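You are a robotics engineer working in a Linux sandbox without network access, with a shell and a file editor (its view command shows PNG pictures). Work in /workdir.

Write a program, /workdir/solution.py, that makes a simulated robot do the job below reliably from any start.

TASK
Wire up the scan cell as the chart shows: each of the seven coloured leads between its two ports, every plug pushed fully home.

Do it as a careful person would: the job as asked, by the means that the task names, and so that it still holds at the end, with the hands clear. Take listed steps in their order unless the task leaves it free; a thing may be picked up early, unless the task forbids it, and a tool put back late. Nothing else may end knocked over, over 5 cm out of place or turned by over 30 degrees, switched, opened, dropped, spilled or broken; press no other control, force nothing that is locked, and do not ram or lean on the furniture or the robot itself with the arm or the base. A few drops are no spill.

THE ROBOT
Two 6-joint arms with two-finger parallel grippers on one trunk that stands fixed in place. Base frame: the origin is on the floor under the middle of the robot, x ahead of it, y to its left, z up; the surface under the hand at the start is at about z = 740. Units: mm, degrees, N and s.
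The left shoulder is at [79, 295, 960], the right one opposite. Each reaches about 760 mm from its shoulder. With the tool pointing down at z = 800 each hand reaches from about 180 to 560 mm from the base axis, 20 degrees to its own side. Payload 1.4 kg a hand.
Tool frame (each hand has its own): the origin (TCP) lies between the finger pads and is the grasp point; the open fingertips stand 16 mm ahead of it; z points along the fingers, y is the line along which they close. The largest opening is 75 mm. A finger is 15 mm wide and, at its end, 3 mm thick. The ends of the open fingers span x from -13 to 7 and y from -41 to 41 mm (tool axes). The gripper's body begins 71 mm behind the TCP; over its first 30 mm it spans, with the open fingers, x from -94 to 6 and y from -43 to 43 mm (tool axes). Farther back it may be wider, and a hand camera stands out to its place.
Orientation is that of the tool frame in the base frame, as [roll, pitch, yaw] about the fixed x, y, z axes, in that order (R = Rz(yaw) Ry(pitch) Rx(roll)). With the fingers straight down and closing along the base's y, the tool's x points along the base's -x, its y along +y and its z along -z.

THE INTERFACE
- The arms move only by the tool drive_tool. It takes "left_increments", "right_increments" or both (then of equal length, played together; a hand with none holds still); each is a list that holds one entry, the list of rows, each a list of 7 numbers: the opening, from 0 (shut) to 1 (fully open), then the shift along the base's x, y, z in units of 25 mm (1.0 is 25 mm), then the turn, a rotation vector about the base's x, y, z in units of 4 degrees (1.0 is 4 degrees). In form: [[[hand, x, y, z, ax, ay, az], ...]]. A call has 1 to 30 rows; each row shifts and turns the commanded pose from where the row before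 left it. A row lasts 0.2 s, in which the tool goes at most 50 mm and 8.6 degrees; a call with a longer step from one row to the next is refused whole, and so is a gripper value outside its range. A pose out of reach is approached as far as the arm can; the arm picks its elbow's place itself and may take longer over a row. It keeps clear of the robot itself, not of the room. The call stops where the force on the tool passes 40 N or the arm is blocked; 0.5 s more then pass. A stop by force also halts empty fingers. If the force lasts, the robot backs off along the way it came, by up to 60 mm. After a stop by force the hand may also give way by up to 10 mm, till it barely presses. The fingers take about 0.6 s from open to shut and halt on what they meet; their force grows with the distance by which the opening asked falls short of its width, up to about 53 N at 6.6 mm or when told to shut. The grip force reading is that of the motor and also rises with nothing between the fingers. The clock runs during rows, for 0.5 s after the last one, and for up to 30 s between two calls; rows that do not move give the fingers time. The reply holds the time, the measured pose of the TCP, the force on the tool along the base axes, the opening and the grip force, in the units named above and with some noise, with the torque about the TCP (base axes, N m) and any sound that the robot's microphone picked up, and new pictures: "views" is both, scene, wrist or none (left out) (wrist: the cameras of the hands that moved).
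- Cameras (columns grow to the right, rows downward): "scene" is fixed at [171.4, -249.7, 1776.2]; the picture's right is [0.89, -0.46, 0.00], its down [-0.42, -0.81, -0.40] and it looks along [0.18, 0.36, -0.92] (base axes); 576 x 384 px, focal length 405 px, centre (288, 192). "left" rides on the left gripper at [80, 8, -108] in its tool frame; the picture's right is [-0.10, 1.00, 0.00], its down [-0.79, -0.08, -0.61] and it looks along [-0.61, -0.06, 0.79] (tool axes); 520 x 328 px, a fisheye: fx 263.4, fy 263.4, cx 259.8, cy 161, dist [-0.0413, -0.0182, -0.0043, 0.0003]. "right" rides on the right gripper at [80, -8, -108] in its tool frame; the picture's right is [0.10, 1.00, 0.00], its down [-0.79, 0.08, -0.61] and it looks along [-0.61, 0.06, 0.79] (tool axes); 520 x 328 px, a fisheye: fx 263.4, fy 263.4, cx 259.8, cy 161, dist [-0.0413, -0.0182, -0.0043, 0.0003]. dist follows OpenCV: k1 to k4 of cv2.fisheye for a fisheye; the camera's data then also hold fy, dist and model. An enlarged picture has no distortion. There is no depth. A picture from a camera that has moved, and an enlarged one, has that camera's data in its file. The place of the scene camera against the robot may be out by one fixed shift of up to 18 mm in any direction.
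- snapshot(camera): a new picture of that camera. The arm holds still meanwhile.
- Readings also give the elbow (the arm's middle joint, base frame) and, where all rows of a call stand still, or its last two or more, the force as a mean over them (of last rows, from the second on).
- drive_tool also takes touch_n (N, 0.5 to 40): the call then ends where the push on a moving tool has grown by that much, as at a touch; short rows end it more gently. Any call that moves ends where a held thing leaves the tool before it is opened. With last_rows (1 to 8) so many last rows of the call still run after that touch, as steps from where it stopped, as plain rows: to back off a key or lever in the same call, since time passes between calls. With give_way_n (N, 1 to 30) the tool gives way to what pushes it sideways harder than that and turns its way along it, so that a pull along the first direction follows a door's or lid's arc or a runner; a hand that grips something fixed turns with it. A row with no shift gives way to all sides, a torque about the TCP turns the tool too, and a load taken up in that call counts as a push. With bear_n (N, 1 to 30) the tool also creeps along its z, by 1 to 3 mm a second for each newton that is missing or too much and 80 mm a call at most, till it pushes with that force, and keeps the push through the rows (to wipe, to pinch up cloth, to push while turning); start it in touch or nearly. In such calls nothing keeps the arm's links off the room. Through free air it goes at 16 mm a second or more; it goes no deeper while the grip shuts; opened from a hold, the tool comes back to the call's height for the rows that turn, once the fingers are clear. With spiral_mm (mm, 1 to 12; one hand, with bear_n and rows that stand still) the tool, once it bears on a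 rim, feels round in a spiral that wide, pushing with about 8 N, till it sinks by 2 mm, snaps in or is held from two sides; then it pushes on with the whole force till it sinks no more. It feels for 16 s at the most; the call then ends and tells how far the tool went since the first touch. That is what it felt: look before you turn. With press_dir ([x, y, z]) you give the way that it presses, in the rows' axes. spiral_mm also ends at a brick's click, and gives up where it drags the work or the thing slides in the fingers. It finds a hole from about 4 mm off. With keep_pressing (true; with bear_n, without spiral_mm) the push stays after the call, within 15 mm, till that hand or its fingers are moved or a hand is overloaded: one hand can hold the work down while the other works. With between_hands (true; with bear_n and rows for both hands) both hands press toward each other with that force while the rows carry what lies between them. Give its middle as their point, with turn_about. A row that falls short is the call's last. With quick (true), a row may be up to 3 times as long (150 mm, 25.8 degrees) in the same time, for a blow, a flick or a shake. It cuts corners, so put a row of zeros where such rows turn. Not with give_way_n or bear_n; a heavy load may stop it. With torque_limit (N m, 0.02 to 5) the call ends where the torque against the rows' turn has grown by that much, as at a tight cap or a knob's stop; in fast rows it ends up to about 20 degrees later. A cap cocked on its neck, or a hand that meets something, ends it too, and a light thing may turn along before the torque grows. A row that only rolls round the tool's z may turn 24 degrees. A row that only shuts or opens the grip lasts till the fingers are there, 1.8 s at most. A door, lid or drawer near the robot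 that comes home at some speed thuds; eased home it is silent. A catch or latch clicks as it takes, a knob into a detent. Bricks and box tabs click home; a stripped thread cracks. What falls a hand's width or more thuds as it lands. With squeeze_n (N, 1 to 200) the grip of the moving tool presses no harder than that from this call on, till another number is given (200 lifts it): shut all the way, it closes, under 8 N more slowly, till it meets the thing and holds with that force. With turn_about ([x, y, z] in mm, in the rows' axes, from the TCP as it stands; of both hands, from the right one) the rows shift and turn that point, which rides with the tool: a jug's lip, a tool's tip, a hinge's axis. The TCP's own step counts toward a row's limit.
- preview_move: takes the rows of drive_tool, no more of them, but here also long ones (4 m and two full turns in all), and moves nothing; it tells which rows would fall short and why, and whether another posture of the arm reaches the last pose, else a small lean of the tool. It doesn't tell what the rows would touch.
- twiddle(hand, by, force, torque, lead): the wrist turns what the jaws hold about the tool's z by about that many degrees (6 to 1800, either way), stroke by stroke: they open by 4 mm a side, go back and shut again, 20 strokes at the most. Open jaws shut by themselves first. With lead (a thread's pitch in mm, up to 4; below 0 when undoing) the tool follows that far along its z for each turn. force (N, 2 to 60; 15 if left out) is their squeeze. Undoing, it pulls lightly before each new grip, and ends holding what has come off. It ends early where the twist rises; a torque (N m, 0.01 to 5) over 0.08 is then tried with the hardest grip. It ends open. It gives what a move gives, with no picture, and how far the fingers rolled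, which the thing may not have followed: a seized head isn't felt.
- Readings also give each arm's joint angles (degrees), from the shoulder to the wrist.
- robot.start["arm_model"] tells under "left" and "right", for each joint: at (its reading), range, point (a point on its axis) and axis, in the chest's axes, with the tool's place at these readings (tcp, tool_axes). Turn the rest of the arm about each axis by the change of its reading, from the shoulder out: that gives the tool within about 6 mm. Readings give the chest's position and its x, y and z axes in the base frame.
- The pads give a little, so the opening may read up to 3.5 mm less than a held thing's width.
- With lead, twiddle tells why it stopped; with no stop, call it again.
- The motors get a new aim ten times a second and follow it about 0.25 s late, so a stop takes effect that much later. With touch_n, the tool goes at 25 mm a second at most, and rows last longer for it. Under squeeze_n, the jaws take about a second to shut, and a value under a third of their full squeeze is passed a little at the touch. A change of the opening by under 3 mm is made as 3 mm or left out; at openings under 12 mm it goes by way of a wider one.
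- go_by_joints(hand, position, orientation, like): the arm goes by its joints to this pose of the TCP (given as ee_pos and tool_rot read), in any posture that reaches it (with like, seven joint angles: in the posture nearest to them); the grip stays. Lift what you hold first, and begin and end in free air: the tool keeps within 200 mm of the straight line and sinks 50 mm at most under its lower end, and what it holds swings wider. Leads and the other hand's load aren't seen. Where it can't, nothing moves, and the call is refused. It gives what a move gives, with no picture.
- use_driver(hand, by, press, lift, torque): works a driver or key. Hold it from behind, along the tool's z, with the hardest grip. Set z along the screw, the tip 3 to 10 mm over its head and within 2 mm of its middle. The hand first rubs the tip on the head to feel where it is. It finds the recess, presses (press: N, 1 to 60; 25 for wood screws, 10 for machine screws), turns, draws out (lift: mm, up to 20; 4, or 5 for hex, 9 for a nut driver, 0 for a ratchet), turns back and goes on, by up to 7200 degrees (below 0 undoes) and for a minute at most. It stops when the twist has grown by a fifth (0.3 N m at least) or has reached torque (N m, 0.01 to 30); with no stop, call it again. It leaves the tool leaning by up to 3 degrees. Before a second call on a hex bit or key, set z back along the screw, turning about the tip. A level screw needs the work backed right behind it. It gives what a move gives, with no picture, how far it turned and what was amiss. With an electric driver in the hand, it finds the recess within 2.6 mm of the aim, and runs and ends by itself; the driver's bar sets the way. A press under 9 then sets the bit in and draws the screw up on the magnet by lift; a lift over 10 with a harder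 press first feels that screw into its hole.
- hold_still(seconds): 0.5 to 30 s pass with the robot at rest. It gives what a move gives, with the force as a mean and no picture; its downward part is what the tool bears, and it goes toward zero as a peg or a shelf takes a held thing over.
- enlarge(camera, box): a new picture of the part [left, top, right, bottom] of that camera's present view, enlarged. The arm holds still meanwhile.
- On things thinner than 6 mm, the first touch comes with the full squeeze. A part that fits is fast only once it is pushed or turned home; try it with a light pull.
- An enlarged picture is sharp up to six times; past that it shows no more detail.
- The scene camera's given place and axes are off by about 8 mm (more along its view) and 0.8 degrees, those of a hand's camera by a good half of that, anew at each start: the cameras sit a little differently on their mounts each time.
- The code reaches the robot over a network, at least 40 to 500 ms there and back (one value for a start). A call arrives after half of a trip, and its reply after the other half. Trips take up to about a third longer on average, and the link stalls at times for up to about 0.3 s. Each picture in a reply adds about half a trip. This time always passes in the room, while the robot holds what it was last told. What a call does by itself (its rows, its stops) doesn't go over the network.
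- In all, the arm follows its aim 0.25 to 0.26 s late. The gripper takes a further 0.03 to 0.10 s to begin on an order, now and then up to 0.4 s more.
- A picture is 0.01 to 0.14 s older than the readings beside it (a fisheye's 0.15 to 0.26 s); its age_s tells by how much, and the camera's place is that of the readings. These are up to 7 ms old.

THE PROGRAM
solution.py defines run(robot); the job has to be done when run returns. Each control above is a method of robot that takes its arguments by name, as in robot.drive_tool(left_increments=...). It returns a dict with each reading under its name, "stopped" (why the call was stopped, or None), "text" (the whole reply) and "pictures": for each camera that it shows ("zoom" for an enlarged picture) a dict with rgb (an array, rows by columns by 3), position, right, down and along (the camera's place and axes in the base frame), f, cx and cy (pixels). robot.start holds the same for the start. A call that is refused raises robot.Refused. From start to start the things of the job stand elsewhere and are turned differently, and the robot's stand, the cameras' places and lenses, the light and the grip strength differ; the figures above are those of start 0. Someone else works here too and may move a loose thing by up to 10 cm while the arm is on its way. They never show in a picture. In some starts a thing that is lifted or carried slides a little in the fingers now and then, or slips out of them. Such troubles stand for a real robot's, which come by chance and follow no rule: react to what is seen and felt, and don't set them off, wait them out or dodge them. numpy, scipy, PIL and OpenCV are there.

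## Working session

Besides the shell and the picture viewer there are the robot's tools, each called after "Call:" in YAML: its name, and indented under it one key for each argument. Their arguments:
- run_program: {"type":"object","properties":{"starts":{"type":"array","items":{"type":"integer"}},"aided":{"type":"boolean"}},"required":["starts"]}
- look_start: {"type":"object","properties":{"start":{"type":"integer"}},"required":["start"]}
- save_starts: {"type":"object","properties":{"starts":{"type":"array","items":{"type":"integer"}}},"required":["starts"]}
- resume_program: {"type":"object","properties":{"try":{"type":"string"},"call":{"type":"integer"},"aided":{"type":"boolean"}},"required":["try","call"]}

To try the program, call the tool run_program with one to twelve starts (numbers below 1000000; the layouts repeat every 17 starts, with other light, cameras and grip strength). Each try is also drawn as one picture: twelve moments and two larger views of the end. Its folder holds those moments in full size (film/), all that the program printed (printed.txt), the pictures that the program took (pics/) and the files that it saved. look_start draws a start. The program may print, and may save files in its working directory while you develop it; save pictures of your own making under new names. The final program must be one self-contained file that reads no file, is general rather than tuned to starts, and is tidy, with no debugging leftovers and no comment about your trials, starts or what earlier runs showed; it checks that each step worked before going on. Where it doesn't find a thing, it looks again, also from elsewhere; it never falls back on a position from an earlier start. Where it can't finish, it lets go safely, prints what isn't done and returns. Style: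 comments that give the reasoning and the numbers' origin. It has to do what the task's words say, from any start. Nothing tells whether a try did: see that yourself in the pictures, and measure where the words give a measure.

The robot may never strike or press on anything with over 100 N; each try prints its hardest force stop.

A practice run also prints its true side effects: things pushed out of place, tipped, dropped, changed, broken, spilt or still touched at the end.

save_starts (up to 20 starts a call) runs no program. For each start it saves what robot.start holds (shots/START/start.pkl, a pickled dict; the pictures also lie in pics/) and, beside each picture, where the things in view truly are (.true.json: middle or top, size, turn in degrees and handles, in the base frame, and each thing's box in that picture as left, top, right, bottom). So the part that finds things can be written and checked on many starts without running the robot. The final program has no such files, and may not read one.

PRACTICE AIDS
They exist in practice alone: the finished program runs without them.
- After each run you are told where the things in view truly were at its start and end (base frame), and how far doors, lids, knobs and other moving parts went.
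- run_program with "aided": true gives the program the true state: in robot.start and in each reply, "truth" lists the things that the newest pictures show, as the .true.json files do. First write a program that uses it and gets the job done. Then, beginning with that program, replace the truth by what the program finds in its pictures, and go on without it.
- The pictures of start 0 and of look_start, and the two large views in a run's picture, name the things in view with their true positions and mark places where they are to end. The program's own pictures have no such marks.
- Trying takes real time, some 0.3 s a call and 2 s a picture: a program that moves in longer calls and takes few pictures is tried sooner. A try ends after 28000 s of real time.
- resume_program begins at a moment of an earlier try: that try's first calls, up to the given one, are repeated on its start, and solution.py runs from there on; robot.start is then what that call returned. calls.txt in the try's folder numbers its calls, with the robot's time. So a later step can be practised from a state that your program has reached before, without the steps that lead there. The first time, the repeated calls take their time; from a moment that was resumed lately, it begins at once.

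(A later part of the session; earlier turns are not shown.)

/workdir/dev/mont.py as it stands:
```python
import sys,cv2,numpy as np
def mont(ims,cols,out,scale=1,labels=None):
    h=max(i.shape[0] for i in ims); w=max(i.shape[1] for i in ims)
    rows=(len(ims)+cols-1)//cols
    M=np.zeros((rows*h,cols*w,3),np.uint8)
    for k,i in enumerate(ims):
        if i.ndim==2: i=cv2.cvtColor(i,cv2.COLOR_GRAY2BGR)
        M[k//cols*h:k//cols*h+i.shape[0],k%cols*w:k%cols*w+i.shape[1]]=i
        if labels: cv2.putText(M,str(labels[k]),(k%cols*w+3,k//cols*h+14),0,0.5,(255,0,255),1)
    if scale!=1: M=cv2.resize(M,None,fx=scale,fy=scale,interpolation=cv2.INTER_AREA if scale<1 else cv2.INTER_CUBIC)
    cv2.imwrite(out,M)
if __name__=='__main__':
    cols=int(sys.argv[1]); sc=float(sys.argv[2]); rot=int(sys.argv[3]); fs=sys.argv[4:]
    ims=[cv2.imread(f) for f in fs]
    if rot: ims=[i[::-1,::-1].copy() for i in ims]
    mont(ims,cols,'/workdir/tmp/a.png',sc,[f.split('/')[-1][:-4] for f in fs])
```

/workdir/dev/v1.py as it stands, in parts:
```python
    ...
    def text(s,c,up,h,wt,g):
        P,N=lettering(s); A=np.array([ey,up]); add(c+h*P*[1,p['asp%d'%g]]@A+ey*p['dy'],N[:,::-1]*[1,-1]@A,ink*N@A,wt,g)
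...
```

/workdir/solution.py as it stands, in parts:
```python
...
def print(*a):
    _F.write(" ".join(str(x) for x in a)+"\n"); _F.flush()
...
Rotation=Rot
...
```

View /workdir/tmp/a.png

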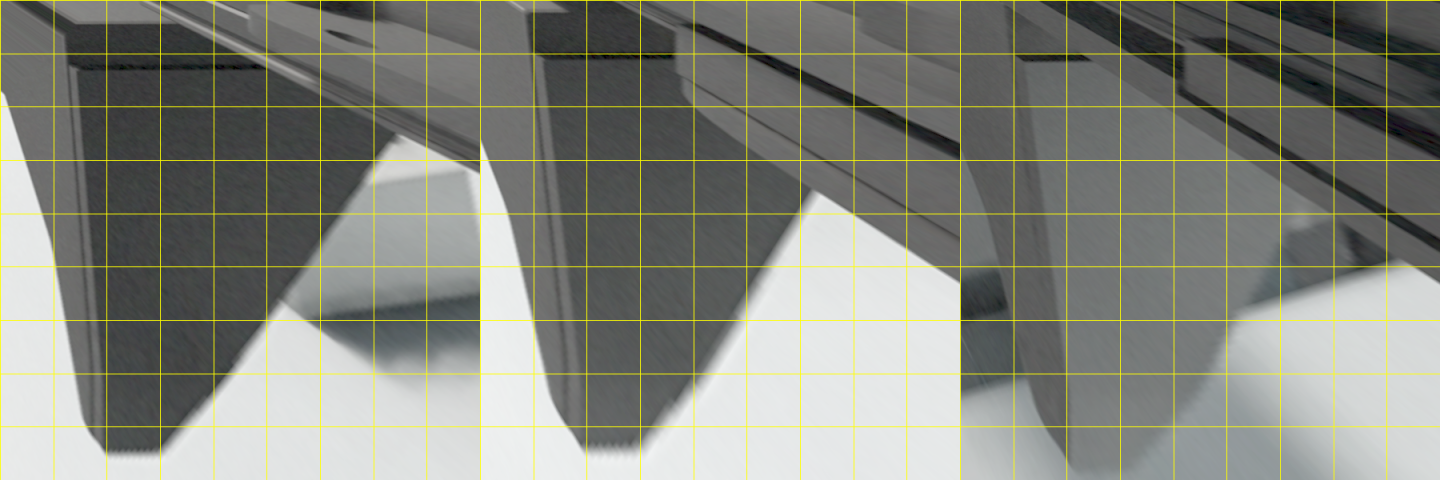

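```bash
cd /workdir; mkdir -p src
cat > src/10_head.py <<'EOF'
"""Wire up the scan cell: seven coloured leads, fourteen plugs.

The arms' readings are degrees off, while a port leaves about 1.5 mm of play.
So everything is measured with the hand cameras, by fitting the known shapes
of the devices, the plugs and the fingers to the edges in a picture.

Places are given in the cell frame: origin on the table under the middle of
the controller's front, x into the devices, y to the left, z up. A plug's
frame lies in the middle of its body, with x toward its nose. Poses are 4 x 4
matrices; units are mm, degrees and N.
"""
from functools import lru_cache
from typing import NamedTuple

import cv2
import numpy as np
from scipy import fft
from scipy.spatial.transform import Rotation


# ---------------------------------------------------------------- the parts
# Sizes were measured by fitting these shapes to close-ups from many sides.

class Device(NamedTuple):
    y: float             # middle of its front, along the row
    width: float
    pitch: float         # between its ports
    name_height: float   # of the letters on its top
    light: bool          # grey with black print, not dark with white print
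    ports: tuple         # from left to right, as labelled


DEVICES = {
    "LINE SENSOR": Device(310, 94.5, 42, 8.64, False, ("DATA", "SYNC")),
    "LIGHT GATE": Device(195, 59.3, 0, 6.21, False, ("OUT",)),
    "SCAN CONTROLLER": Device(0, 254.8, 40, 8.02, True,
                              ("DATA", "SYNC", "GATE", "LAMP", "STAGE", "POWER")),
    "SIGNAL LAMP": Device(-190, 59.3, 0, 5.38, False, ("IN",)),
    "ROTARY STAGE": Device(-295, 94.5, 42, 7.58, False, ("USB", "POWER")),
    "POWER SUPPLY": Device(-415, 94.5, 42, 7.31, True, ("A", "B")),
}
DEVICE_HEIGHT, DEVICE_DEPTH, DEVICE_ROUNDING = 55.7, 74, 2.2
PORT_HEIGHT = 31.5
PORT_Y = {(name, label): d.y + d.pitch * ((len(d.ports) - 1) / 2 - i)
          for name, d in DEVICES.items() for i, label in enumerate(d.ports)}


class Connector(NamedTuple):
    nose: float          # length of the plug's metal part
    rim: tuple           # outer width and height of the port's bright rim
    keyed: bool          # flat, so that it fits in one attitude only


RJ45 = Connector(13, (14.7, 10.8), True)
USB = Connector(9, (14.9, 7.4), True)
JACK = Connector(14, (6.1, 6.1), False)
BARREL = Connector(10, (8.15, 8.15), False)


class Lead(NamedTuple):
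    rgb: tuple           # its colour in plain light
    connector: Connector
    ports: tuple


# The rows of the chart "SCAN CELL WIRING".
LEADS = {
    "blue": Lead((25, 70, 170), RJ45, (("SCAN CONTROLLER", "DATA"), ("LINE SENSOR", "DATA"))),
    "yellow": Lead((220, 190, 20), JACK, (("SCAN CONTROLLER", "SYNC"), ("LINE SENSOR", "SYNC"))),
    "green": Lead((20, 110, 35), JACK, (("SCAN CONTROLLER", "GATE"), ("LIGHT GATE", "OUT"))),
    "orange": Lead((230, 105, 20), JACK, (("SCAN CONTROLLER", "LAMP"), ("SIGNAL LAMP", "IN"))),
    "purple": Lead((105, 45, 170), USB, (("SCAN CONTROLLER", "STAGE"), ("ROTARY STAGE", "USB"))),
    "red": Lead((190, 25, 25), BARREL, (("SCAN CONTROLLER", "POWER"), ("POWER SUPPLY", "A"))),
    "black": Lead((30, 30, 30), BARREL, (("ROTARY STAGE", "POWER"), ("POWER SUPPLY", "B"))),
}
PORT_COLOUR = {port: colour for colour, lead in LEADS.items() for port in lead.ports}

BODY = np.array([15, 8, 6.5])   # half the length, width and height of any plug's body
BOOT = 11                       # length of the cone between body and cable
FULL_OPENING = 75
TIP = np.array([5.5, 0, 16])    # tool frame: the fingertips' corner nearest the camera


# ----------------------------------------------------------------- geometry

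inv = np.linalg.inv
norm = np.linalg.norm


def pose(rotation, place):
    result = np.eye(4)
    result[:3, :3], result[:3, 3] = rotation, place
    return result


def shift(x=0.0, y=0.0, z=0.0):
    return pose(np.eye(3), (x, y, z))


def turn(x=0.0, y=0.0, z=0.0):
    """The turn by a rotation vector."""
    return pose(cv2.Rodrigues(np.radians(np.array([x, y, z], float)))[0], (0, 0, 0))


def twist(six):
    """The pose with this shift (first three) and rotation vector (last three)."""
    return shift(*six[:3]) @ turn(*six[3:])


def untwist(T):
    return np.r_[T[:3, 3], Rotation.from_matrix(T[:3, :3]).as_rotvec(degrees=True)]


def hinge(point, axis, angle):
    return shift(*point) @ turn(*(axis * angle)) @ shift(*-point)


def apply(T, points):
    return np.asarray(points, float) @ T[:3, :3].T + T[:3, 3]


def unit(v):
    return v / np.maximum(norm(v, axis=-1, keepdims=True), 1e-9)


def heading(T):
    return np.degrees(np.arctan2(T[1, 0], T[0, 0]))


def hand_pose(tip, yaw, lean):
    """The tool with its fingertips at tip, pointing down and, by lean, ahead."""
    return shift(*tip) @ turn(z=yaw) @ turn(y=180 - lean) @ shift(*-TIP)


def home_pose(port):
    """Where a plug is when its body meets the device's front."""
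    return shift(-BODY[0], PORT_Y[port], PORT_HEIGHT)


EOF
cat > src/20_shapes.py <<'EOF'
# ------------------------------------------------------------------- shapes
# A shape is a table of edge points, one in a row: place (3), direction of
# the edge (3), way to its brighter side (3; zero where unknown), weight (1).

def edges(points, along, bright, weight=1.0):
    ones = np.ones((len(points), 3))
    return np.c_[points, along * ones, bright * ones, weight * ones[:, 0]]


def arc(cx, cy, rx, ry, start, end):
    a = np.radians(np.linspace(start, end, 24))
    return list(zip(cx + rx * np.cos(a), cy + ry * np.sin(a)))


def stem(x):
    return [(x, -9), (x, 109)]


# The labels' bold sans-serif capitals, 100 high: advance and pen strokes.
GLYPHS = {
    " ": (40, []),
    "A": (105, [[(12, -6), (52.5, 106), (93, -6)], [(30, 33), (75, 33)]]),
    "B": (105, [stem(20), [(20, 92), *arc(58, 72, 24, 20, 90, -90), (20, 52),
                           *arc(60, 30, 28, 22, 90, -90), (20, 8)]]),
    "C": (105, [arc(56, 50, 39.5, 43.3, 35, 325)]),
    "D": (105, [stem(20), [(20, 92), *arc(48, 50, 40.5, 42, 90, -90), (20, 8)]]),
    "E": (97, [stem(20), [(20, 92), (80, 92)], [(20, 50.6), (76, 50.6)], [(20, 8), (83, 8)]]),
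    "G": (113, [[*arc(57, 50, 40.5, 43.3, 38, 305), (94, 20), (94, 44.6), (69, 44.6)]]),
    "H": (105, [stem(20), stem(85), [(20, 51.5), (85, 51.5)]]),
    "I": (40, [stem(20)]),
    "L": (89, [stem(20), [(20, 8), (76, 8)]]),
    "M": (121, [stem(19.5), stem(101.5), [(24, 106), (60.5, -4), (97, 106)]]),
    "N": (105, [stem(19.5), stem(85.5), [(20, 104), (85, -4)]]),
    "O": (113, [arc(56.5, 50, 40, 43.3, 0, 360)]),
    "P": (97, [stem(20), [(20, 92), *arc(55, 67.6, 26.5, 24.4, 90, -90), (20, 43.2)]]),
    "R": (105, [stem(20), [(20, 92), *arc(60, 69, 26.5, 23, 90, -90), (20, 46)],
                [(62, 44), (94, -6)]]),
    "S": (97, [[*arc(48.5, 72, 30, 21.5, 15, 255), *arc(48, 28.5, 33, 22, 75, -165)]]),
    "T": (89, [stem(44.4), [(10, 92), (79, 92)]]),
    "U": (105, [[(19, 109), *arc(52.3, 37, 33.3, 30.4, 180, 360), (85.6, 109)]]),
    "W": (137, [[(9, 106), (38.5, -4), (68.6, 104), (99, -4), (128, 106)]]),
    "Y": (97, [[(10, 106), (48.5, 44), (87, 106)], [(48.5, 44), (48.5, -9)]]),
}
KERNING = {"AT": -11, "TA": -11, "LY": -13, "RY": -5, "L ": -3, "Y ": -3}


def typeset(text):
    """The text in ink, 100 px high in a margin of 20, with its foot in row 20."""
    x, strokes = 0, []
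    for i, letter in enumerate(text):
        advance, lines = GLYPHS[letter]
        strokes += [np.round((np.array(line) + (x + 20, 20)) * 8).astype(np.int32)
                    for line in lines]
        x += advance + KERNING.get(text[i:i + 2], 0)
    ink = np.zeros((141, x + 41), np.uint8)
    cv2.polylines(ink, strokes, False, 255, 1, shift=3)
    ink = cv2.dilate(ink, cv2.getStructuringElement(cv2.MORPH_ELLIPSE, (21, 17)))
    ink[:20] = ink[121:] = 0
    return ink


def print_edges(text, middle, up, height, contrast):
    """The outline of a printed text; contrast is 1 for light ink, -1 for dark."""
    ink = typeset(text)
    axes = np.array([(0, -1, 0), up], float)
    parts = []
    for contour in cv2.findContours(ink, cv2.RETR_LIST, cv2.CHAIN_APPROX_NONE)[0]:
        c = contour[:, 0] - (np.array(ink.shape[::-1]) - 1) / 2
        ahead, behind = unit(np.roll(c, -6, 0) - c), unit(c - np.roll(c, 6, 0))
        keep = (np.sum(ahead * behind, 1) > 0.9) & (np.arange(len(c)) % 20 == 10)   # no corners
        along = unit(ahead + behind)[keep]
        parts.append(edges(middle + c[keep] @ axes * height / 100, along @ axes,
                           contrast * (along[:, ::-1] * (1, -1)) @ axes))
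    return np.vstack(parts)


def box_outline(half, rounding, eye, spacing):
    """The silhouette of a rounded box about the origin, as seen from eye."""
    core = np.asarray(half) - rounding
    parts = []
    for axis, along in enumerate(np.eye(3)):
        for signs in ((-1, -1), (-1, 1), (1, -1), (1, 1)):
            out = np.insert(signs, axis, 0)
            if np.sum((eye - out * core) * out > 0) == 1:   # one of its two faces shows
                count = int(2 * core[axis] / spacing)
                points = out * core + np.linspace(-1, 1, count)[:, None] * along * core
                normal = unit(np.cross(along, points - eye))
                normal *= np.sign(normal @ out)[:, None]
                parts.append(edges(points + rounding * normal, along, normal))
    return np.vstack(parts)


@lru_cache(None)
def device_markings(name):
    """A device's port rims and labels: those on its front, and those on its top."""
    device = DEVICES[name]
    contrast = -1 if device.light else 1
    off_centre = 0.23   # all print lies this much to the left
    front = []
    top = [print_edges(name, (22.5, device.y + off_centre, DEVICE_HEIGHT), (1, 0, 0),
                       device.name_height, contrast)]
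    for label in device.ports:
        y = PORT_Y[name, label]
        height = {"POWER": 5.97, "STAGE": 6.82}.get(label, 8.05)   # long words are set smaller
        front.append(print_edges(label, (0, y + off_centre, 14.8), (0, 0, 1), height, contrast))
        top.append(print_edges(label, (9, y + off_centre, DEVICE_HEIGHT), (1, 0, 0),
                               height, contrast))
        connector = LEADS[PORT_COLOUR[name, label]].connector
        if connector.keyed:
            out = np.repeat([(0, 1, 0), (0, 0, 1), (0, -1, 0), (0, 0, -1)], 6, 0)
            ring = out + out[:, [0, 2, 1]] * np.tile(np.linspace(-0.7, 0.7, 6), 4)[:, None]
        else:
            ring = out = np.c_[np.zeros(24), arc(0, 0, 1, 1, 0, 345)]
        # On grey the 0.95 mm rim does not show, but the darker hole in it does.
        half = np.r_[0, connector.rim] / 2 - 0.95 * device.light
        front.append(edges((0, y, PORT_HEIGHT) + ring * half, np.cross(out, (1, 0, 0)),
                           -contrast * out))
    return np.vstack(front), np.vstack(top)


def row_shape(eye):
    """The six devices as seen from eye."""
    parts = []
    for name, device in DEVICES.items():
        half = np.array([DEVICE_DEPTH, device.width, DEVICE_HEIGHT]) / 2
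        middle = np.array([half[0], device.y, half[2]])
        box = box_outline(half, DEVICE_ROUNDING, eye - middle, 1.5)
        box[:, :3] += middle
        if device.light:
            box[:, 6:9] = 0   # may be lighter or darker than the table
        # Farther back, flanges, fins and fittings break the outline.
        parts.append(box[(box[:, 0] < 4) | ((box[:, 0] < 40) & (box[:, 2] > half[2]))])
        front, top = device_markings(name)
        parts.append(front)
        if eye[2] - DEVICE_HEIGHT > 0.25 * abs(eye[0]):   # at a flatter view the top smears
            parts.append(top)
    return np.vstack(parts)


def plug_shape(eye):
    """A plug's body and boot as seen from eye. The nose mirrors its surroundings,
    so it has no edges to rely on."""
    body = box_outline(BODY, 1.8, eye, 0.8)
    ray = unit(body[:, :3] - eye)
    nearest = body[:, :3] - ray * (np.sum(body[:, 1:3] * ray[:, 1:], 1)
                                   / np.sum(ray[:, 1:] ** 2, 1))[:, None]
    parts = [body[(norm(nearest[:, 1:], axis=1) > 5) | (nearest[:, 0] > 3 - BODY[0])]]
    across = unit(np.cross((1, 0, 0), eye))
    part = np.linspace(0.1, 0.9, 10)[:, None]
    for out in (across, -across):
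        points = (BODY[0] + part * BOOT) * np.array([-1, 0, 0]) + out * (4.7 - 1.7 * part)
        ray = unit(points - eye)
        cuts = np.sort([(s * (BODY + 0.5) - points) / (ray + 1e-9) for s in (-1, 1)], 0)
        beside_body = cuts[0].max(1) > cuts[1].min(1)
        parts.append(edges(points[beside_body], unit(points[1] - points[0]), out))
    return np.vstack(parts)


# A finger's outline as its camera sees it, from the front edge of the pad round
# the tip to the outer ridge: tool frame, with y counted outward from the pad.
FINGER = np.array([(-26, 0, -11), (-16.5, 0, 2), (-5.5, 0, 15.5), (5.5, 0, 16),
                   (5.5, 2.4, 16), (5.2, 6.7, -11), (8.4, 23.5, -52.7)])


def open_fingers_shape(_eye):
    parts = []
    for side in (1, -1):
        line = (FINGER + (0, FULL_OPENING / 2, 0)) * (1, side, 1)
        outward = [(-1, 0, 1), (-1, 0, 1), (0, 0, 1), (0, 0, 1), (0, side, 0), (0, side, 0)]
        for a, b, out in zip(line, line[1:], outward):
            parts.append(edges(np.linspace(a, b, 22)[3:-3], unit(b - a), np.array(out)))
    return np.vstack(parts)


def hand_hulls(opening):
    """Convex point sets, in the tool frame, that cover the hand in its own camera."""
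    root = np.array([(15, 20, -67), (12, 0, -67), (-66, 0, -67), (-10, 34, -67), (8, 0, -11)])
    hulls = [(piece + (0, opening / 2, 0)) * (1, side, 1) for side in (1, -1)
             for piece in (np.vstack([FINGER[:6], root[4:]]), np.vstack([FINGER[[0, 5, 6]], root]))]
    hulls.append(np.array([(x, y, z) for x in (-94, 15) for y in range(-60, 61, 20)
                           for z in (-66, -130)]))
    return hulls


EOF
cat > src/30_view.py <<'EOF'
# ----------------------------------------------------------------- pictures

class Fit(NamedTuple):
    offset: np.ndarray   # the twist that the search was set up in
    spread: np.ndarray   # its covariance
    match: float         # share of the shape's visible edge points that the picture has
    seen: int            # number of visible edge points


def sample(image, pixels):
    """The image at an array of pixels with two leading axes."""
    return cv2.remap(image, pixels.astype(np.float32), None, cv2.INTER_LINEAR,
                     borderMode=cv2.BORDER_REPLICATE)


class View:
    """A picture from a hand camera. Its attribute camera is the camera's pose."""

    def __init__(self, picture, camera, mount, opening):
        self.rgb = np.ascontiguousarray(picture["rgb"])
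        self.camera = camera
        self.focal = np.array([picture["f"], picture.get("fy", picture["f"])])
        self.centre = np.array([picture["cx"], picture["cy"]]) - 0.5
        self.fisheye = picture["dist"] if picture.get("model") == "fisheye" else None
        # The square root evens out the grain between light and shade.
        self.tone = np.sqrt(self.rgb.astype(np.float32) + 4) / 4
        self.free = np.pad(np.ones(np.subtract(self.rgb.shape[:2], 6), np.uint8), 3)
        for hull in hand_hulls(opening):
            self.hide(apply(inv(mount), hull))

    def project(self, points):
        """Pixels of points in the camera's frame."""
        if self.fisheye is None:
            return points[..., :2] / np.maximum(points[..., 2:], 1) * self.focal + self.centre
        angle = np.arctan2(norm(points[..., :2], axis=-1, keepdims=True), points[..., 2:])
        radius = angle * np.polyval([*self.fisheye[::-1], 1], np.minimum(angle, 1.3) ** 2)
        return unit(points[..., :2]) * radius * self.focal + self.centre

    def hide(self, points):
        """Leave the convex hull of these points (camera's frame) out of all fits."""
        hull = cv2.convexHull(np.round(self.project(points)).astype(np.int32))
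        cv2.fillConvexPoly(self.free, hull, 0)

    def channel(self, weights):
        return cv2.GaussianBlur(self.tone @ np.float32(weights), (0, 0), 0.8)

    def plug_channel(self, colour):
        """An image in which plugs of this colour are darker than what is round them."""
        if colour == "black":
            return self.channel((0, 0.5, 0.5))   # the blue stage is light in this, too
        tint = np.sqrt(LEADS[colour].rgb)
        return self.channel(unit(tint.mean() - tint))   # blind to grey, and so to shadows

    def draw(self, shape, T):
        """The visible edge points of a shape at the pose T in the camera's frame: their
        rows, pixels, normals toward the bright side, and whether that side is known."""
        table = shape(inv(T)[:3, 3])
        points = apply(T, table[:, :3])
        pixels = self.project(points)
        keep = (sample(self.free, pixels[None])[0] > 0) & (points[:, 2] > 20)
        table, points, pixels = table[keep], points[keep], pixels[keep]
        along, bright = (self.project(points + 0.1 * table[:, i:i + 3] @ T[:3, :3].T) - pixels
                         for i in (3, 6))
        normals = unit(along)[:, ::-1] * (-1, 1)
        normals[np.sum(normals * bright, 1) < 0] *= -1
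        return table, pixels, normals, table[:, 6:9].any(1)

    def search(self, image, shape, guesses, reach, coarse):
        """Slide each guessed pose over the picture by up to reach pixels, in steps of
        coarse, to where the edge directions agree most. Gives the poses, best first."""
        small = cv2.resize(image, None, fx=1 / coarse, fy=1 / coarse,
                           interpolation=cv2.INTER_AREA)
        dy, dx = np.gradient(cv2.GaussianBlur(small, (0, 0), 0.7))
        slope = np.hypot(dx, dy) + 1e-6
        way, strength = (dx + 1j * dy) / slope, slope / (slope + 0.04)
        steps = int(reach / coarse)
        size = [fft.next_fast_len(max(n, steps) + steps + 1) for n in small.shape]
        # Squaring a direction makes it the same as its opposite.
        spectra = fft.fft2([strength * way, strength * way ** 2], size)
        found = []
        for T in guesses:
            table, pixels, normals, signed = self.draw(shape, T)
            if len(table) < 20:
                continue
            u, v = np.round((pixels + 0.5) / coarse - 0.5).astype(int).T
            normal = normals @ (1, 1j)
            marks = np.zeros_like(spectra)
            np.add.at(marks, (1 - signed, v, u), np.where(signed, normal, normal ** 2))
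            score = fft.ifft2(np.sum(spectra * fft.fft2(marks).conj(), 0)).real
            score = np.roll(score, (steps, steps), (0, 1))[:2 * steps + 1, :2 * steps + 1]
            best = np.unravel_index(score.argmax(), score.shape)
            depth = apply(T, table[:, :3])[:, 2].mean()
            slide = (np.array(best[::-1]) - steps) * coarse / self.focal * depth
            found.append((score[best] / len(table), shift(*slide) @ T))
        return [T for _, T in sorted(found, key=lambda item: -item[0])]

    def refine(self, image, shape, place, prior, offset, reaches):
        """Pull a shape onto the nearest edges, which are sought within each of reaches
        (pixels) in turn. place(offset) is its pose in the camera's frame, and prior the
        covariance of offset about zero."""
        firmness = inv(prior)
        for reach in reaches:
            table, pixels, normals, signed = self.draw(shape, place(offset))
            if len(table) < 20:
                return Fit(offset, prior, 0.0, 0)
            gap, trust = nearest_edges(image, pixels, normals, signed, reach)
            moved = [self.project(apply(place(offset + step), table[:, :3]))
                     for step in 0.01 * np.eye(6)]
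            slope = np.sum((moved - pixels) * normals, 2).T / 0.01
            step = np.zeros(6)
            for _ in range(5):
                # Far edges belong to something else. Neighbours share their errors, so
                # each counts as uncertain by the whole reach.
                miss = gap - slope @ step
                weight = trust * table[:, 9] / (1 + (miss / (0.4 * reach)) ** 2) ** 2 / reach ** 2
                spread = inv(slope.T * weight @ slope + firmness)
                step = spread @ (slope.T * weight @ gap - firmness @ offset)
            offset = offset + step
        match = np.mean(trust * (np.abs(gap - slope @ step) < 0.7 * reach))
        return Fit(offset, spread, match, len(table))


def nearest_edges(image, pixels, normals, signed, reach):
    """For each pixel, the way along its normal to the likeliest edge, and from 0 to 1
    how clear that edge is (the grain makes slopes of up to about 0.025)."""
    ways = np.arange(-np.ceil(reach) - 1.5, np.ceil(reach) + 2)
    lines = pixels[:, None] + normals[:, None] * ways[:, None]
    aside = 1.5 * (normals[:, ::-1] * (1, -1))[:, None]
    slope = np.diff(sum(sample(image, lines + k * aside) for k in (-1, 0, 1)) / 3)
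    slope = np.where(signed[:, None], slope, np.abs(slope))
    before, here, after = slope[:, :-2], slope[:, 1:-1], slope[:, 2:]
    ways = ways[1:-2] + 0.5
    peak = np.maximum(here, 0) * (here >= before) * (here > after)
    best = np.argmax(peak / (peak + 0.05) * np.exp(-0.5 * (ways / reach) ** 2), 1)
    before, here, after, peak = (a[np.arange(len(best)), best] for a in (before, here, after, peak))
    between = 0.5 * (before - after) / np.minimum(before - 2 * here + after, -1e-9)
    return ways[best] + np.clip(between, -0.5, 0.5), peak ** 2 / (peak ** 2 + 0.025 ** 2)


def fit_plug(view, colour, guess, doubt, reach=0, turns=((0, 0, 0),)):
    """The pose of a plug near guess, and how well it matches. doubt holds the standard
    deviations of its shift and turn; it is sought up to reach mm away, in these turns."""
    image = view.plug_channel(colour)
    seen = inv(view.camera) @ guess
    scale = view.focal[0] / norm(seen[:3, 3])   # pixels to the mm
    starts = [seen @ turn(*t) for t in turns]
    if reach:
        starts = view.search(image, plug_shape, starts, reach * scale, int(0.7 * scale + 1))[:3]
    reaches = np.maximum(1.5, scale * np.array([2, 1.5, 1, 0.7, 0.5, 0.4]))
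    fits = [view.refine(image, plug_shape, lambda x: seen @ twist(x), np.diag(np.square(doubt)),
                        untwist(inv(seen) @ start), reaches) for start in starts]
    if not fits:
        return guess, 0.0
    best = max(fits, key=lambda fit: fit.match - 0.003 * np.sum((fit.offset / doubt) ** 2))
    return guess @ twist(best.offset), best.match


EOF
cat > src/40_arm.py <<'EOF'
# --------------------------------------------------------------------- arms

class Arm:
    """One arm with its camera, and a Kalman filter for the errors of its readings."""

    JOINTS = [0, 1, 3, 4, 5, 6]   # the third of the seven readings is a dummy
    # Parts of the filter's state, and how far off each may be at first.
    STAND, ZERO, SAG, HAND, MOUNT, PLAY = (slice(i, i + 6) for i in range(0, 36, 6))
    DOUBT = np.array([30, 100, 3, 0.2, 0.2, 1.5,        # the cell against the robot
                      2, 2, 2, 2, 2, 2,                 # the joints' zeros
                      0.1, 1, 1, 1, 1, 0.5,             # their sag under the hand's weight
                      2, 2, 2, 0.3, 0.3, 0.3,           # the fingers against the wrist
                      4, 4, 4, 0.5, 0.5, 0.5,           # the camera against the fingers
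                      0.2, 0.15, 0.15, 0.3, 0.3, 0.3])  # the joints' play
    # The row is first sought straight ahead, at the far end of the arms' reach.
    BASE = shift(-560, 0, -740)

    def __init__(self, robot, side):
        self.robot, self.side = robot, side
        self.sign = 1 if side == "left" else -1
        self.model = {key: np.array(value, float)
                      for key, value in robot.start["arm_model"][side].items()}
        self.chest = pose(np.transpose(robot.start["chest axes"]), robot.start["chest position"])
        self.state, self.spread = np.zeros(36), np.diag(self.DOUBT ** 2)
        self.angles = np.array(robot.start[side + "_joint angles"])[self.JOINTS]
        self.note(robot.start)
        self.command, self.opening = self.read, self.width
        self.nominal_mount = inv(self.read) @ self.given_camera(robot.start["pictures"][side])

    @staticmethod
    def given_camera(picture):
        axes = np.c_[picture["right"], picture["down"], picture["along"]]
        return pose(Rotation.from_matrix(axes).as_matrix(), picture["position"])

    def kinematics(self, angles):
        """The joints' points and axes and the tool's pose, in the base frame."""
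        T, points, axes = self.chest, [], []
        for i, angle in zip(self.JOINTS, angles):
            point, axis = self.model["point"][i], self.model["axis"][i]
            points.append(apply(T, point))
            axes.append(T[:3, :3] @ axis)
            T = T @ hinge(point, axis, angle - self.model["at"][i])
        tool = T @ pose(self.model["tool_axes"].T, self.model["tcp"])
        return np.array(points), np.array(axes), tool

    def note(self, reply):
        """Take in a reply's readings."""
        def get(name):
            return np.array(reply[f"{self.side}_{name}"], float)

        self.read = pose(Rotation.from_euler("xyz", get("tool_rot"), degrees=True).as_matrix(),
                         get("ee_pos"))
        self.width, self.force = float(get("gripper_width")), get("contact_force")
        angles = get("joint angles")[self.JOINTS]
        # What was known of the joints' play fades as they move.
        moved = np.abs(angles - self.angles)
        kept = np.ones(36)
        kept[self.PLAY] = np.exp(-0.02 - (moved + moved.mean()) / 10)
        self.state = self.state * kept
        self.spread = (self.spread * np.outer(kept, kept)
                       + np.diag((1 - kept ** 2) * self.DOUBT ** 2))
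        self.angles = angles
        self.points, self.axes, _ = self.kinematics(angles)

    def tool(self, state=None):
        """Where the tool truly is."""
        state = self.state if state is None else state
        lever = np.cross(apply(self.read, (0, 0, -110)) - self.points, (0, 0, -1))
        load = np.sum(self.axes * lever, 1) / (300, 300, 300, 100, 100, 100)
        T = twist(state[self.STAND]) @ self.BASE
        errors = state[self.ZERO] + state[self.SAG] * load + state[self.PLAY]
        for point, axis, error in zip(self.points, self.axes, errors):
            T = T @ hinge(point, axis, error)
        return T @ self.read @ twist(state[self.HAND])

    def tip(self):
        return apply(self.tool(), TIP)

    def mount(self, state=None):
        return self.nominal_mount @ twist((self.state if state is None else state)[self.MOUNT])

    def camera(self, state=None):
        return self.tool(state) @ self.mount(state)

    # ---- looking

    def look(self, box=None):
        """A picture, whole or enlarged from box."""
        if box is None:
            picture = self.robot.snapshot(camera=self.side)["pictures"][self.side]
        else:
            picture = self.robot.enlarge(camera=self.side, box=list(box))["pictures"]["zoom"]
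        self.read = self.given_camera(picture) @ inv(self.nominal_mount)   # the arm creeps
        return View(picture, self.camera(), self.mount(), self.width)

    def learn(self, view, image, shape, camera, guesses, reach, least):
        """Correct the state by a fixed shape in a picture; camera(state) is the camera's
        pose in that shape's frame. Tells whether the shape matched by least or more."""
        expected = camera(self.state)
        slope = np.array([untwist(inv(expected) @ camera(self.state + step)) / 0.01
                          for step in 0.01 * np.eye(36)]).T
        prior = slope @ self.spread @ slope.T + np.diag([0.2, 0.2, 0.2, 0.05, 0.05, 0.05]) ** 2

        def place(offset):
            return inv(expected @ twist(offset))

        starts = [np.zeros(6)]
        if guesses:
            draws = np.random.default_rng(0).multivariate_normal(np.zeros(6), prior, guesses)
            found = view.search(image, shape, [place(x) for x in draws], reach, 2)
            starts += [untwist(inv(T @ expected)) for T in found[:2 + guesses // 30]]
        fit = max((view.refine(image, shape, place, prior, start, (6, 5, 4, 3, 2, 2, 1.5))
                   for start in starts), key=lambda f: f.match)
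        if fit.match < least or fit.seen < 80:
            return False
        gain = self.spread @ slope.T @ inv(prior)
        self.state = self.state + gain @ fit.offset
        self.spread = self.spread - gain @ (prior - fit.spread) @ gain.T
        self.spread = (self.spread + self.spread.T) / 2
        view.camera = self.camera()
        return True

    def sight_row(self, view, guesses=6, reach=30):
        """Take a bearing on the devices. In red, both blue and black ones are dark."""
        return self.learn(view, view.channel((1, 0, 0)), row_shape, self.camera,
                          guesses, reach, 0.35)

    def sight_fingers(self):
        """Find out how the camera sits, from the fully open fingers."""
        view = self.look((150, 100, 370, 220))
        view.free[3:-3, 3:-3] = 1
        return self.learn(view, view.channel((0.33, 0.33, 0.33)), open_fingers_shape,
                          self.mount, 20, 60, 0.5)

    # ---- moving

    def drive(self, rows, **options):
        """Send rows of shift and turn at the present opening."""
        rows = [[float(self.opening / FULL_OPENING), *map(float, np.divide(row, [25] * 3 + [4] * 3))]
                for row in rows]
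        for first in range(0, len(rows), 30):
            reply = self.robot.drive_tool(
                **{self.side + "_increments": [rows[first:first + 30]]}, **options)
            self.note(reply)
            if reply["stopped"]:
                break
        return reply

    def move(self, *goals, step=35, rest=1):
        """Take the tool through these poses, by up to step mm a row. Tells whether nothing
        stopped it."""
        correction = self.read @ inv(self.tool())
        rows = []
        for goal in goals:
            aim = correction @ goal
            way = np.r_[(aim - self.command)[:3, 3], untwist(aim @ inv(self.command))[3:]]
            count = int(max(norm(way[:3]) / step, norm(way[3:]) / 7)) + 1
            rows += [way / count] * count
            self.command = aim
        reply = self.drive(rows + [np.zeros(6)] * rest)
        if reply["stopped"] or norm((self.command - self.read)[:3, 3]) > 12:
            self.command = self.read
        return not reply["stopped"]

    def nudge(self, goal, gain=0.8, step=8, rest=1):
        """Close in on a near pose from where the tool is, not from where it was sent:
        friction leaves it up to 3 mm off its command."""
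        tool = self.tool()
        rotation = gain * untwist(goal @ inv(tool))[3:]
        aim = pose((turn(*rotation) @ tool)[:3, :3], (tool + gain * (goal - tool))[:3, 3])
        return self.move(aim @ inv(self.read) @ self.command, step=step, rest=rest)

    def grip(self, opening):
        self.opening = opening
        self.drive([np.zeros(6)] * 2)


EOF
cat > dev/tail.py <<'EOF'

# ======== dev tail
import pickle as _pk, time as _time
_F=open('out.txt','w'); _LOG=[]; _N=[0]
def log(*a):
    with np.printoptions(precision=1,suppress=True,linewidth=200,floatmode='fixed'):
        _F.write('%d '%_N[0]+' '.join('%.2f'%x if isinstance(x,(float,np.floating)) else str(x) for x in a)+'\n'); _F.flush()
_LF=open('log.pkl','wb')
class _Rec:
    def __init__(s,r): s._r=r; s.start=r.start; s.Refused=r.Refused; _pk.dump(('start',{},r.start),_LF)
    def __getattr__(s,n):
        def f(**kw):
            r=getattr(s._r,n)(**kw); _N[0]+=1; _pk.dump((n,kw,r),_LF); _LF.flush()
            ex=[l for l in r['text'].split('\n') if not l.startswith(('left_','right_','left j','right j','chest','time_s','taken')) and 'times; it' not in l]
            if ex or r['stopped']: log('   !',n,r['stopped'],ex)
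            return r
        return f
_refine=View.refine
def _r(self,*a):
    f=_refine(self,*a); self.fits=getattr(self,'fits',[])+[f]; return f
View.refine=_r
_learn=Arm.learn
def _l(self,view,image,shape,*a):
    t0=self.tool(); m0=self.mount(); view.fits=[]; ok=_learn(self,view,image,shape,*a); f=max(view.fits,key=lambda f:f.match)
    if shape is row_shape: log('   row',self.side,ok,f.match,f.seen,'tip moved',self.tip()-apply(t0,TIP),untwist(self.tool()@inv(t0))[3:])
    else: log('   fingers',self.side,ok,f.match,f.seen,self.state[self.MOUNT])
    _pk.dump(('cal',_N[0],dict(side=self.side,camera=view.camera,mount=self.mount(),width=self.width,ok=ok,row=shape is row_shape,angles=self.angles,read=self.read,tool=self.tool(),state=self.state,spread=self.spread,fit=tuple(f))),_LF)
    return ok
Arm.learn=_l
_look=Arm.look
def _lk(self,box=None):
    v=_look(self,box); v.n=_N[0]
    _pk.dump(('look',_N[0],dict(side=self.side,camera=v.camera,mount=self.mount(),width=self.width)),_LF); return v
Arm.look=_lk
_fp=fit_plug
def fit_plug(view,colour,guess,doubt,*a,**k):
    T,m=_fp(view,colour,guess,doubt,*a,**k)
    _pk.dump(('plug',view.n,dict(colour=colour,guess=guess,doubt=doubt,a=a,k=k,T=T,match=m,camera=view.camera)),_LF)
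    if view.fisheye is None: log('   plug',colour,m,untwist(T),'vs guess',untwist(inv(guess)@T))
    return T,m
EOF
cat > dev/x1.py <<'EOF'
def run(robot):
    robot=_Rec(robot)
    a=Arm(robot,'left')
    a.move(hand_pose((-150,170,130),0,20),rest=3)
    a.sight_fingers()
    a.sight_row(a.look((60,20,460,240)),150,70)
    log(a.state[:6])
    a.sight_row(a.look((160,30,360,230)))
    a.opening=26
    G=shift(479.5-551,149-95.3,6.5)@turn(z=-1)
    GRIP=hand_pose((-5,0,-4.5),0,30)
    a.move(shift(-10,0,30)@G@GRIP)
    v=a.look((160,20,360,220)); a.sight_row(v)
    G,m=fit_plug(v,'orange',G,(10,10,1.5,1.5,1.5,10),15,[(0,0,z) for z in (-10,0,10)])
    G=pose(turn(z=heading(G))[:3,:3],G[:3,3])
    for h in (18,12,0,0):
        a.nudge(shift(0,0,h)@G@GRIP,1); log('tip',untwist(inv(G)@a.tool()@inv(GRIP)),a.force)
    v=a.look((160,20,360,220)); a.sight_row(v)
    G,m=fit_plug(v,'orange',G,(10,10,1.5,1.5,1.5,10))
    a.grip(0); log(a.width)
    held=inv(a.tool())@G
    home=home_pose(('SCAN CONTROLLER','LAMP'))
    a.move(shift(-10,0,45)@a.tool(),shift(-45,0,10)@home@inv(held),shift(-36,0,0)@home@inv(held))
    for d in ((-30,0,0),(-30,3,0),(-30,0,0),(-30,-3,0),(-30,0,0),(-30,0,3),(-30,0,0),(-34,0,0),(-26,0,0),(-22,0,0),(-19,0,0),(-17,0,0)):
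        a.nudge(shift(*d)@home@inv(held),1)
        log('go',d,untwist(inv(home)@a.tool()@held),a.force)
        v=a.look((160,30,360,230)); log('   creep',untwist(inv(home)@a.tool()@held)); a.sight_row(v)
        G,m=fit_plug(v,'orange',a.tool()@held,(2,1,2,1,3,1)); held=inv(a.tool())@G
        log('   now',untwist(inv(home)@G))
    for f in (8,15,25):
        r=a.drive([np.zeros(6)]*10,bear_n=f,press_dir=[1,0,0]); log('bear',f,r['time_s'],untwist(inv(home)@a.tool()@held),a.force)
        v=a.look((160,30,360,230)); a.sight_row(v)
        G,m=fit_plug(v,'orange',a.tool()@held,(2,1,2,1,3,1)); held=inv(a.tool())@G
        log('   now',untwist(inv(home)@G))
    a.grip(28); a.command=a.read
    a.move(shift(-15,0,35)@a.tool())
    v=a.look((160,20,360,220)); a.sight_row(v)
    G,m=fit_plug(v,'orange',G,(4,1,1,5,3,3),10); log('   now',untwist(inv(home)@G))
EOF
cat > build.sh <<'EOF'
#!/bin/bash
cd /workdir
if [ $# -gt 0 ]; then cat src/*.py dev/tail.py "$@" > solution.py; else cat src/*.py > solution.py; fi
cat src/*.py > dev/sol.py
python3 -m py_compile solution.py; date
EOF
chmod +x build.sh; bash build.sh dev/x1.py; cd dev; python3 - <<'EOF'
from sol import *
import pickle,time
from mont import mont
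np.set_printoptions(precision=1,suppress=True)
class R: pass
ims=[]
for i in (0,3,11):
  for side in ('left','right'):
    r=R(); r.start=pickle.load(open(f'../shots/{i}/start.pkl','rb'))
    a=Arm(r,side); v=View(r.start['pictures'][side],a.camera(),a.mount(),75); fr=v.free.copy()
    v.free[3:-3,3:-3]=1
    t=time.time(); ok=a.learn(v,v.channel((.33,.33,.33)),open_fingers_shape,a.mount,20,30,.5); v.free=fr
    print(ok,a.state[a.MOUNT],a.sight_row(v,150,70),a.state[:6],time.time()-t)
    im=v.rgb[...,::-1].copy(); im[fr==0,1]+=40
    for sh,T in((open_fingers_shape,inv(a.mount())),(row_shape,inv(a.camera()))):
        for q in v.draw(sh,T)[1]: im[int(q[1]+.5),int(q[0]+.5)]=(0,0,255)
    ims.append(im)
mont(ims,3,'../tmp/a.png')
EOF
```

```text
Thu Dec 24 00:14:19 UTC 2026
True [-3.1 -1.   5.6  0.1 -0.1 -0.4] True [  6.  -94.1   0.8   0.    0.    0. ] 1.2105591297149658
True [-2.8  1.   1.9 -0.1 -0.1 -0.2] True [  4.8 -91.    0.2  -0.    0.    0.3] 1.1532745361328125
True [-0.9 -0.4  2.9  0.1  0.1 -0.1] True [ -7.8 -46.3  -0.4  -0.   -0.    0.8] 1.1533658504486084
True [ 2.   2.6 -4.4 -0.1  0.  -0.3] True [  6.2 -39.9   0.5  -0.    0.   -0.3] 1.2301881313323975
True [-0.9 -3.8 -6.   0.1 -0.1  0.5] True [ -0.1 103.2  -1.8  -0.1  -0.1  -1.7] 1.2408957481384277
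True [ 0.5 -2.6 -6.7  0.1 -0.1  0. ] True [-0.2 52.9 -0.1  0.  -0.   0. ] 1.2257840633392334
```

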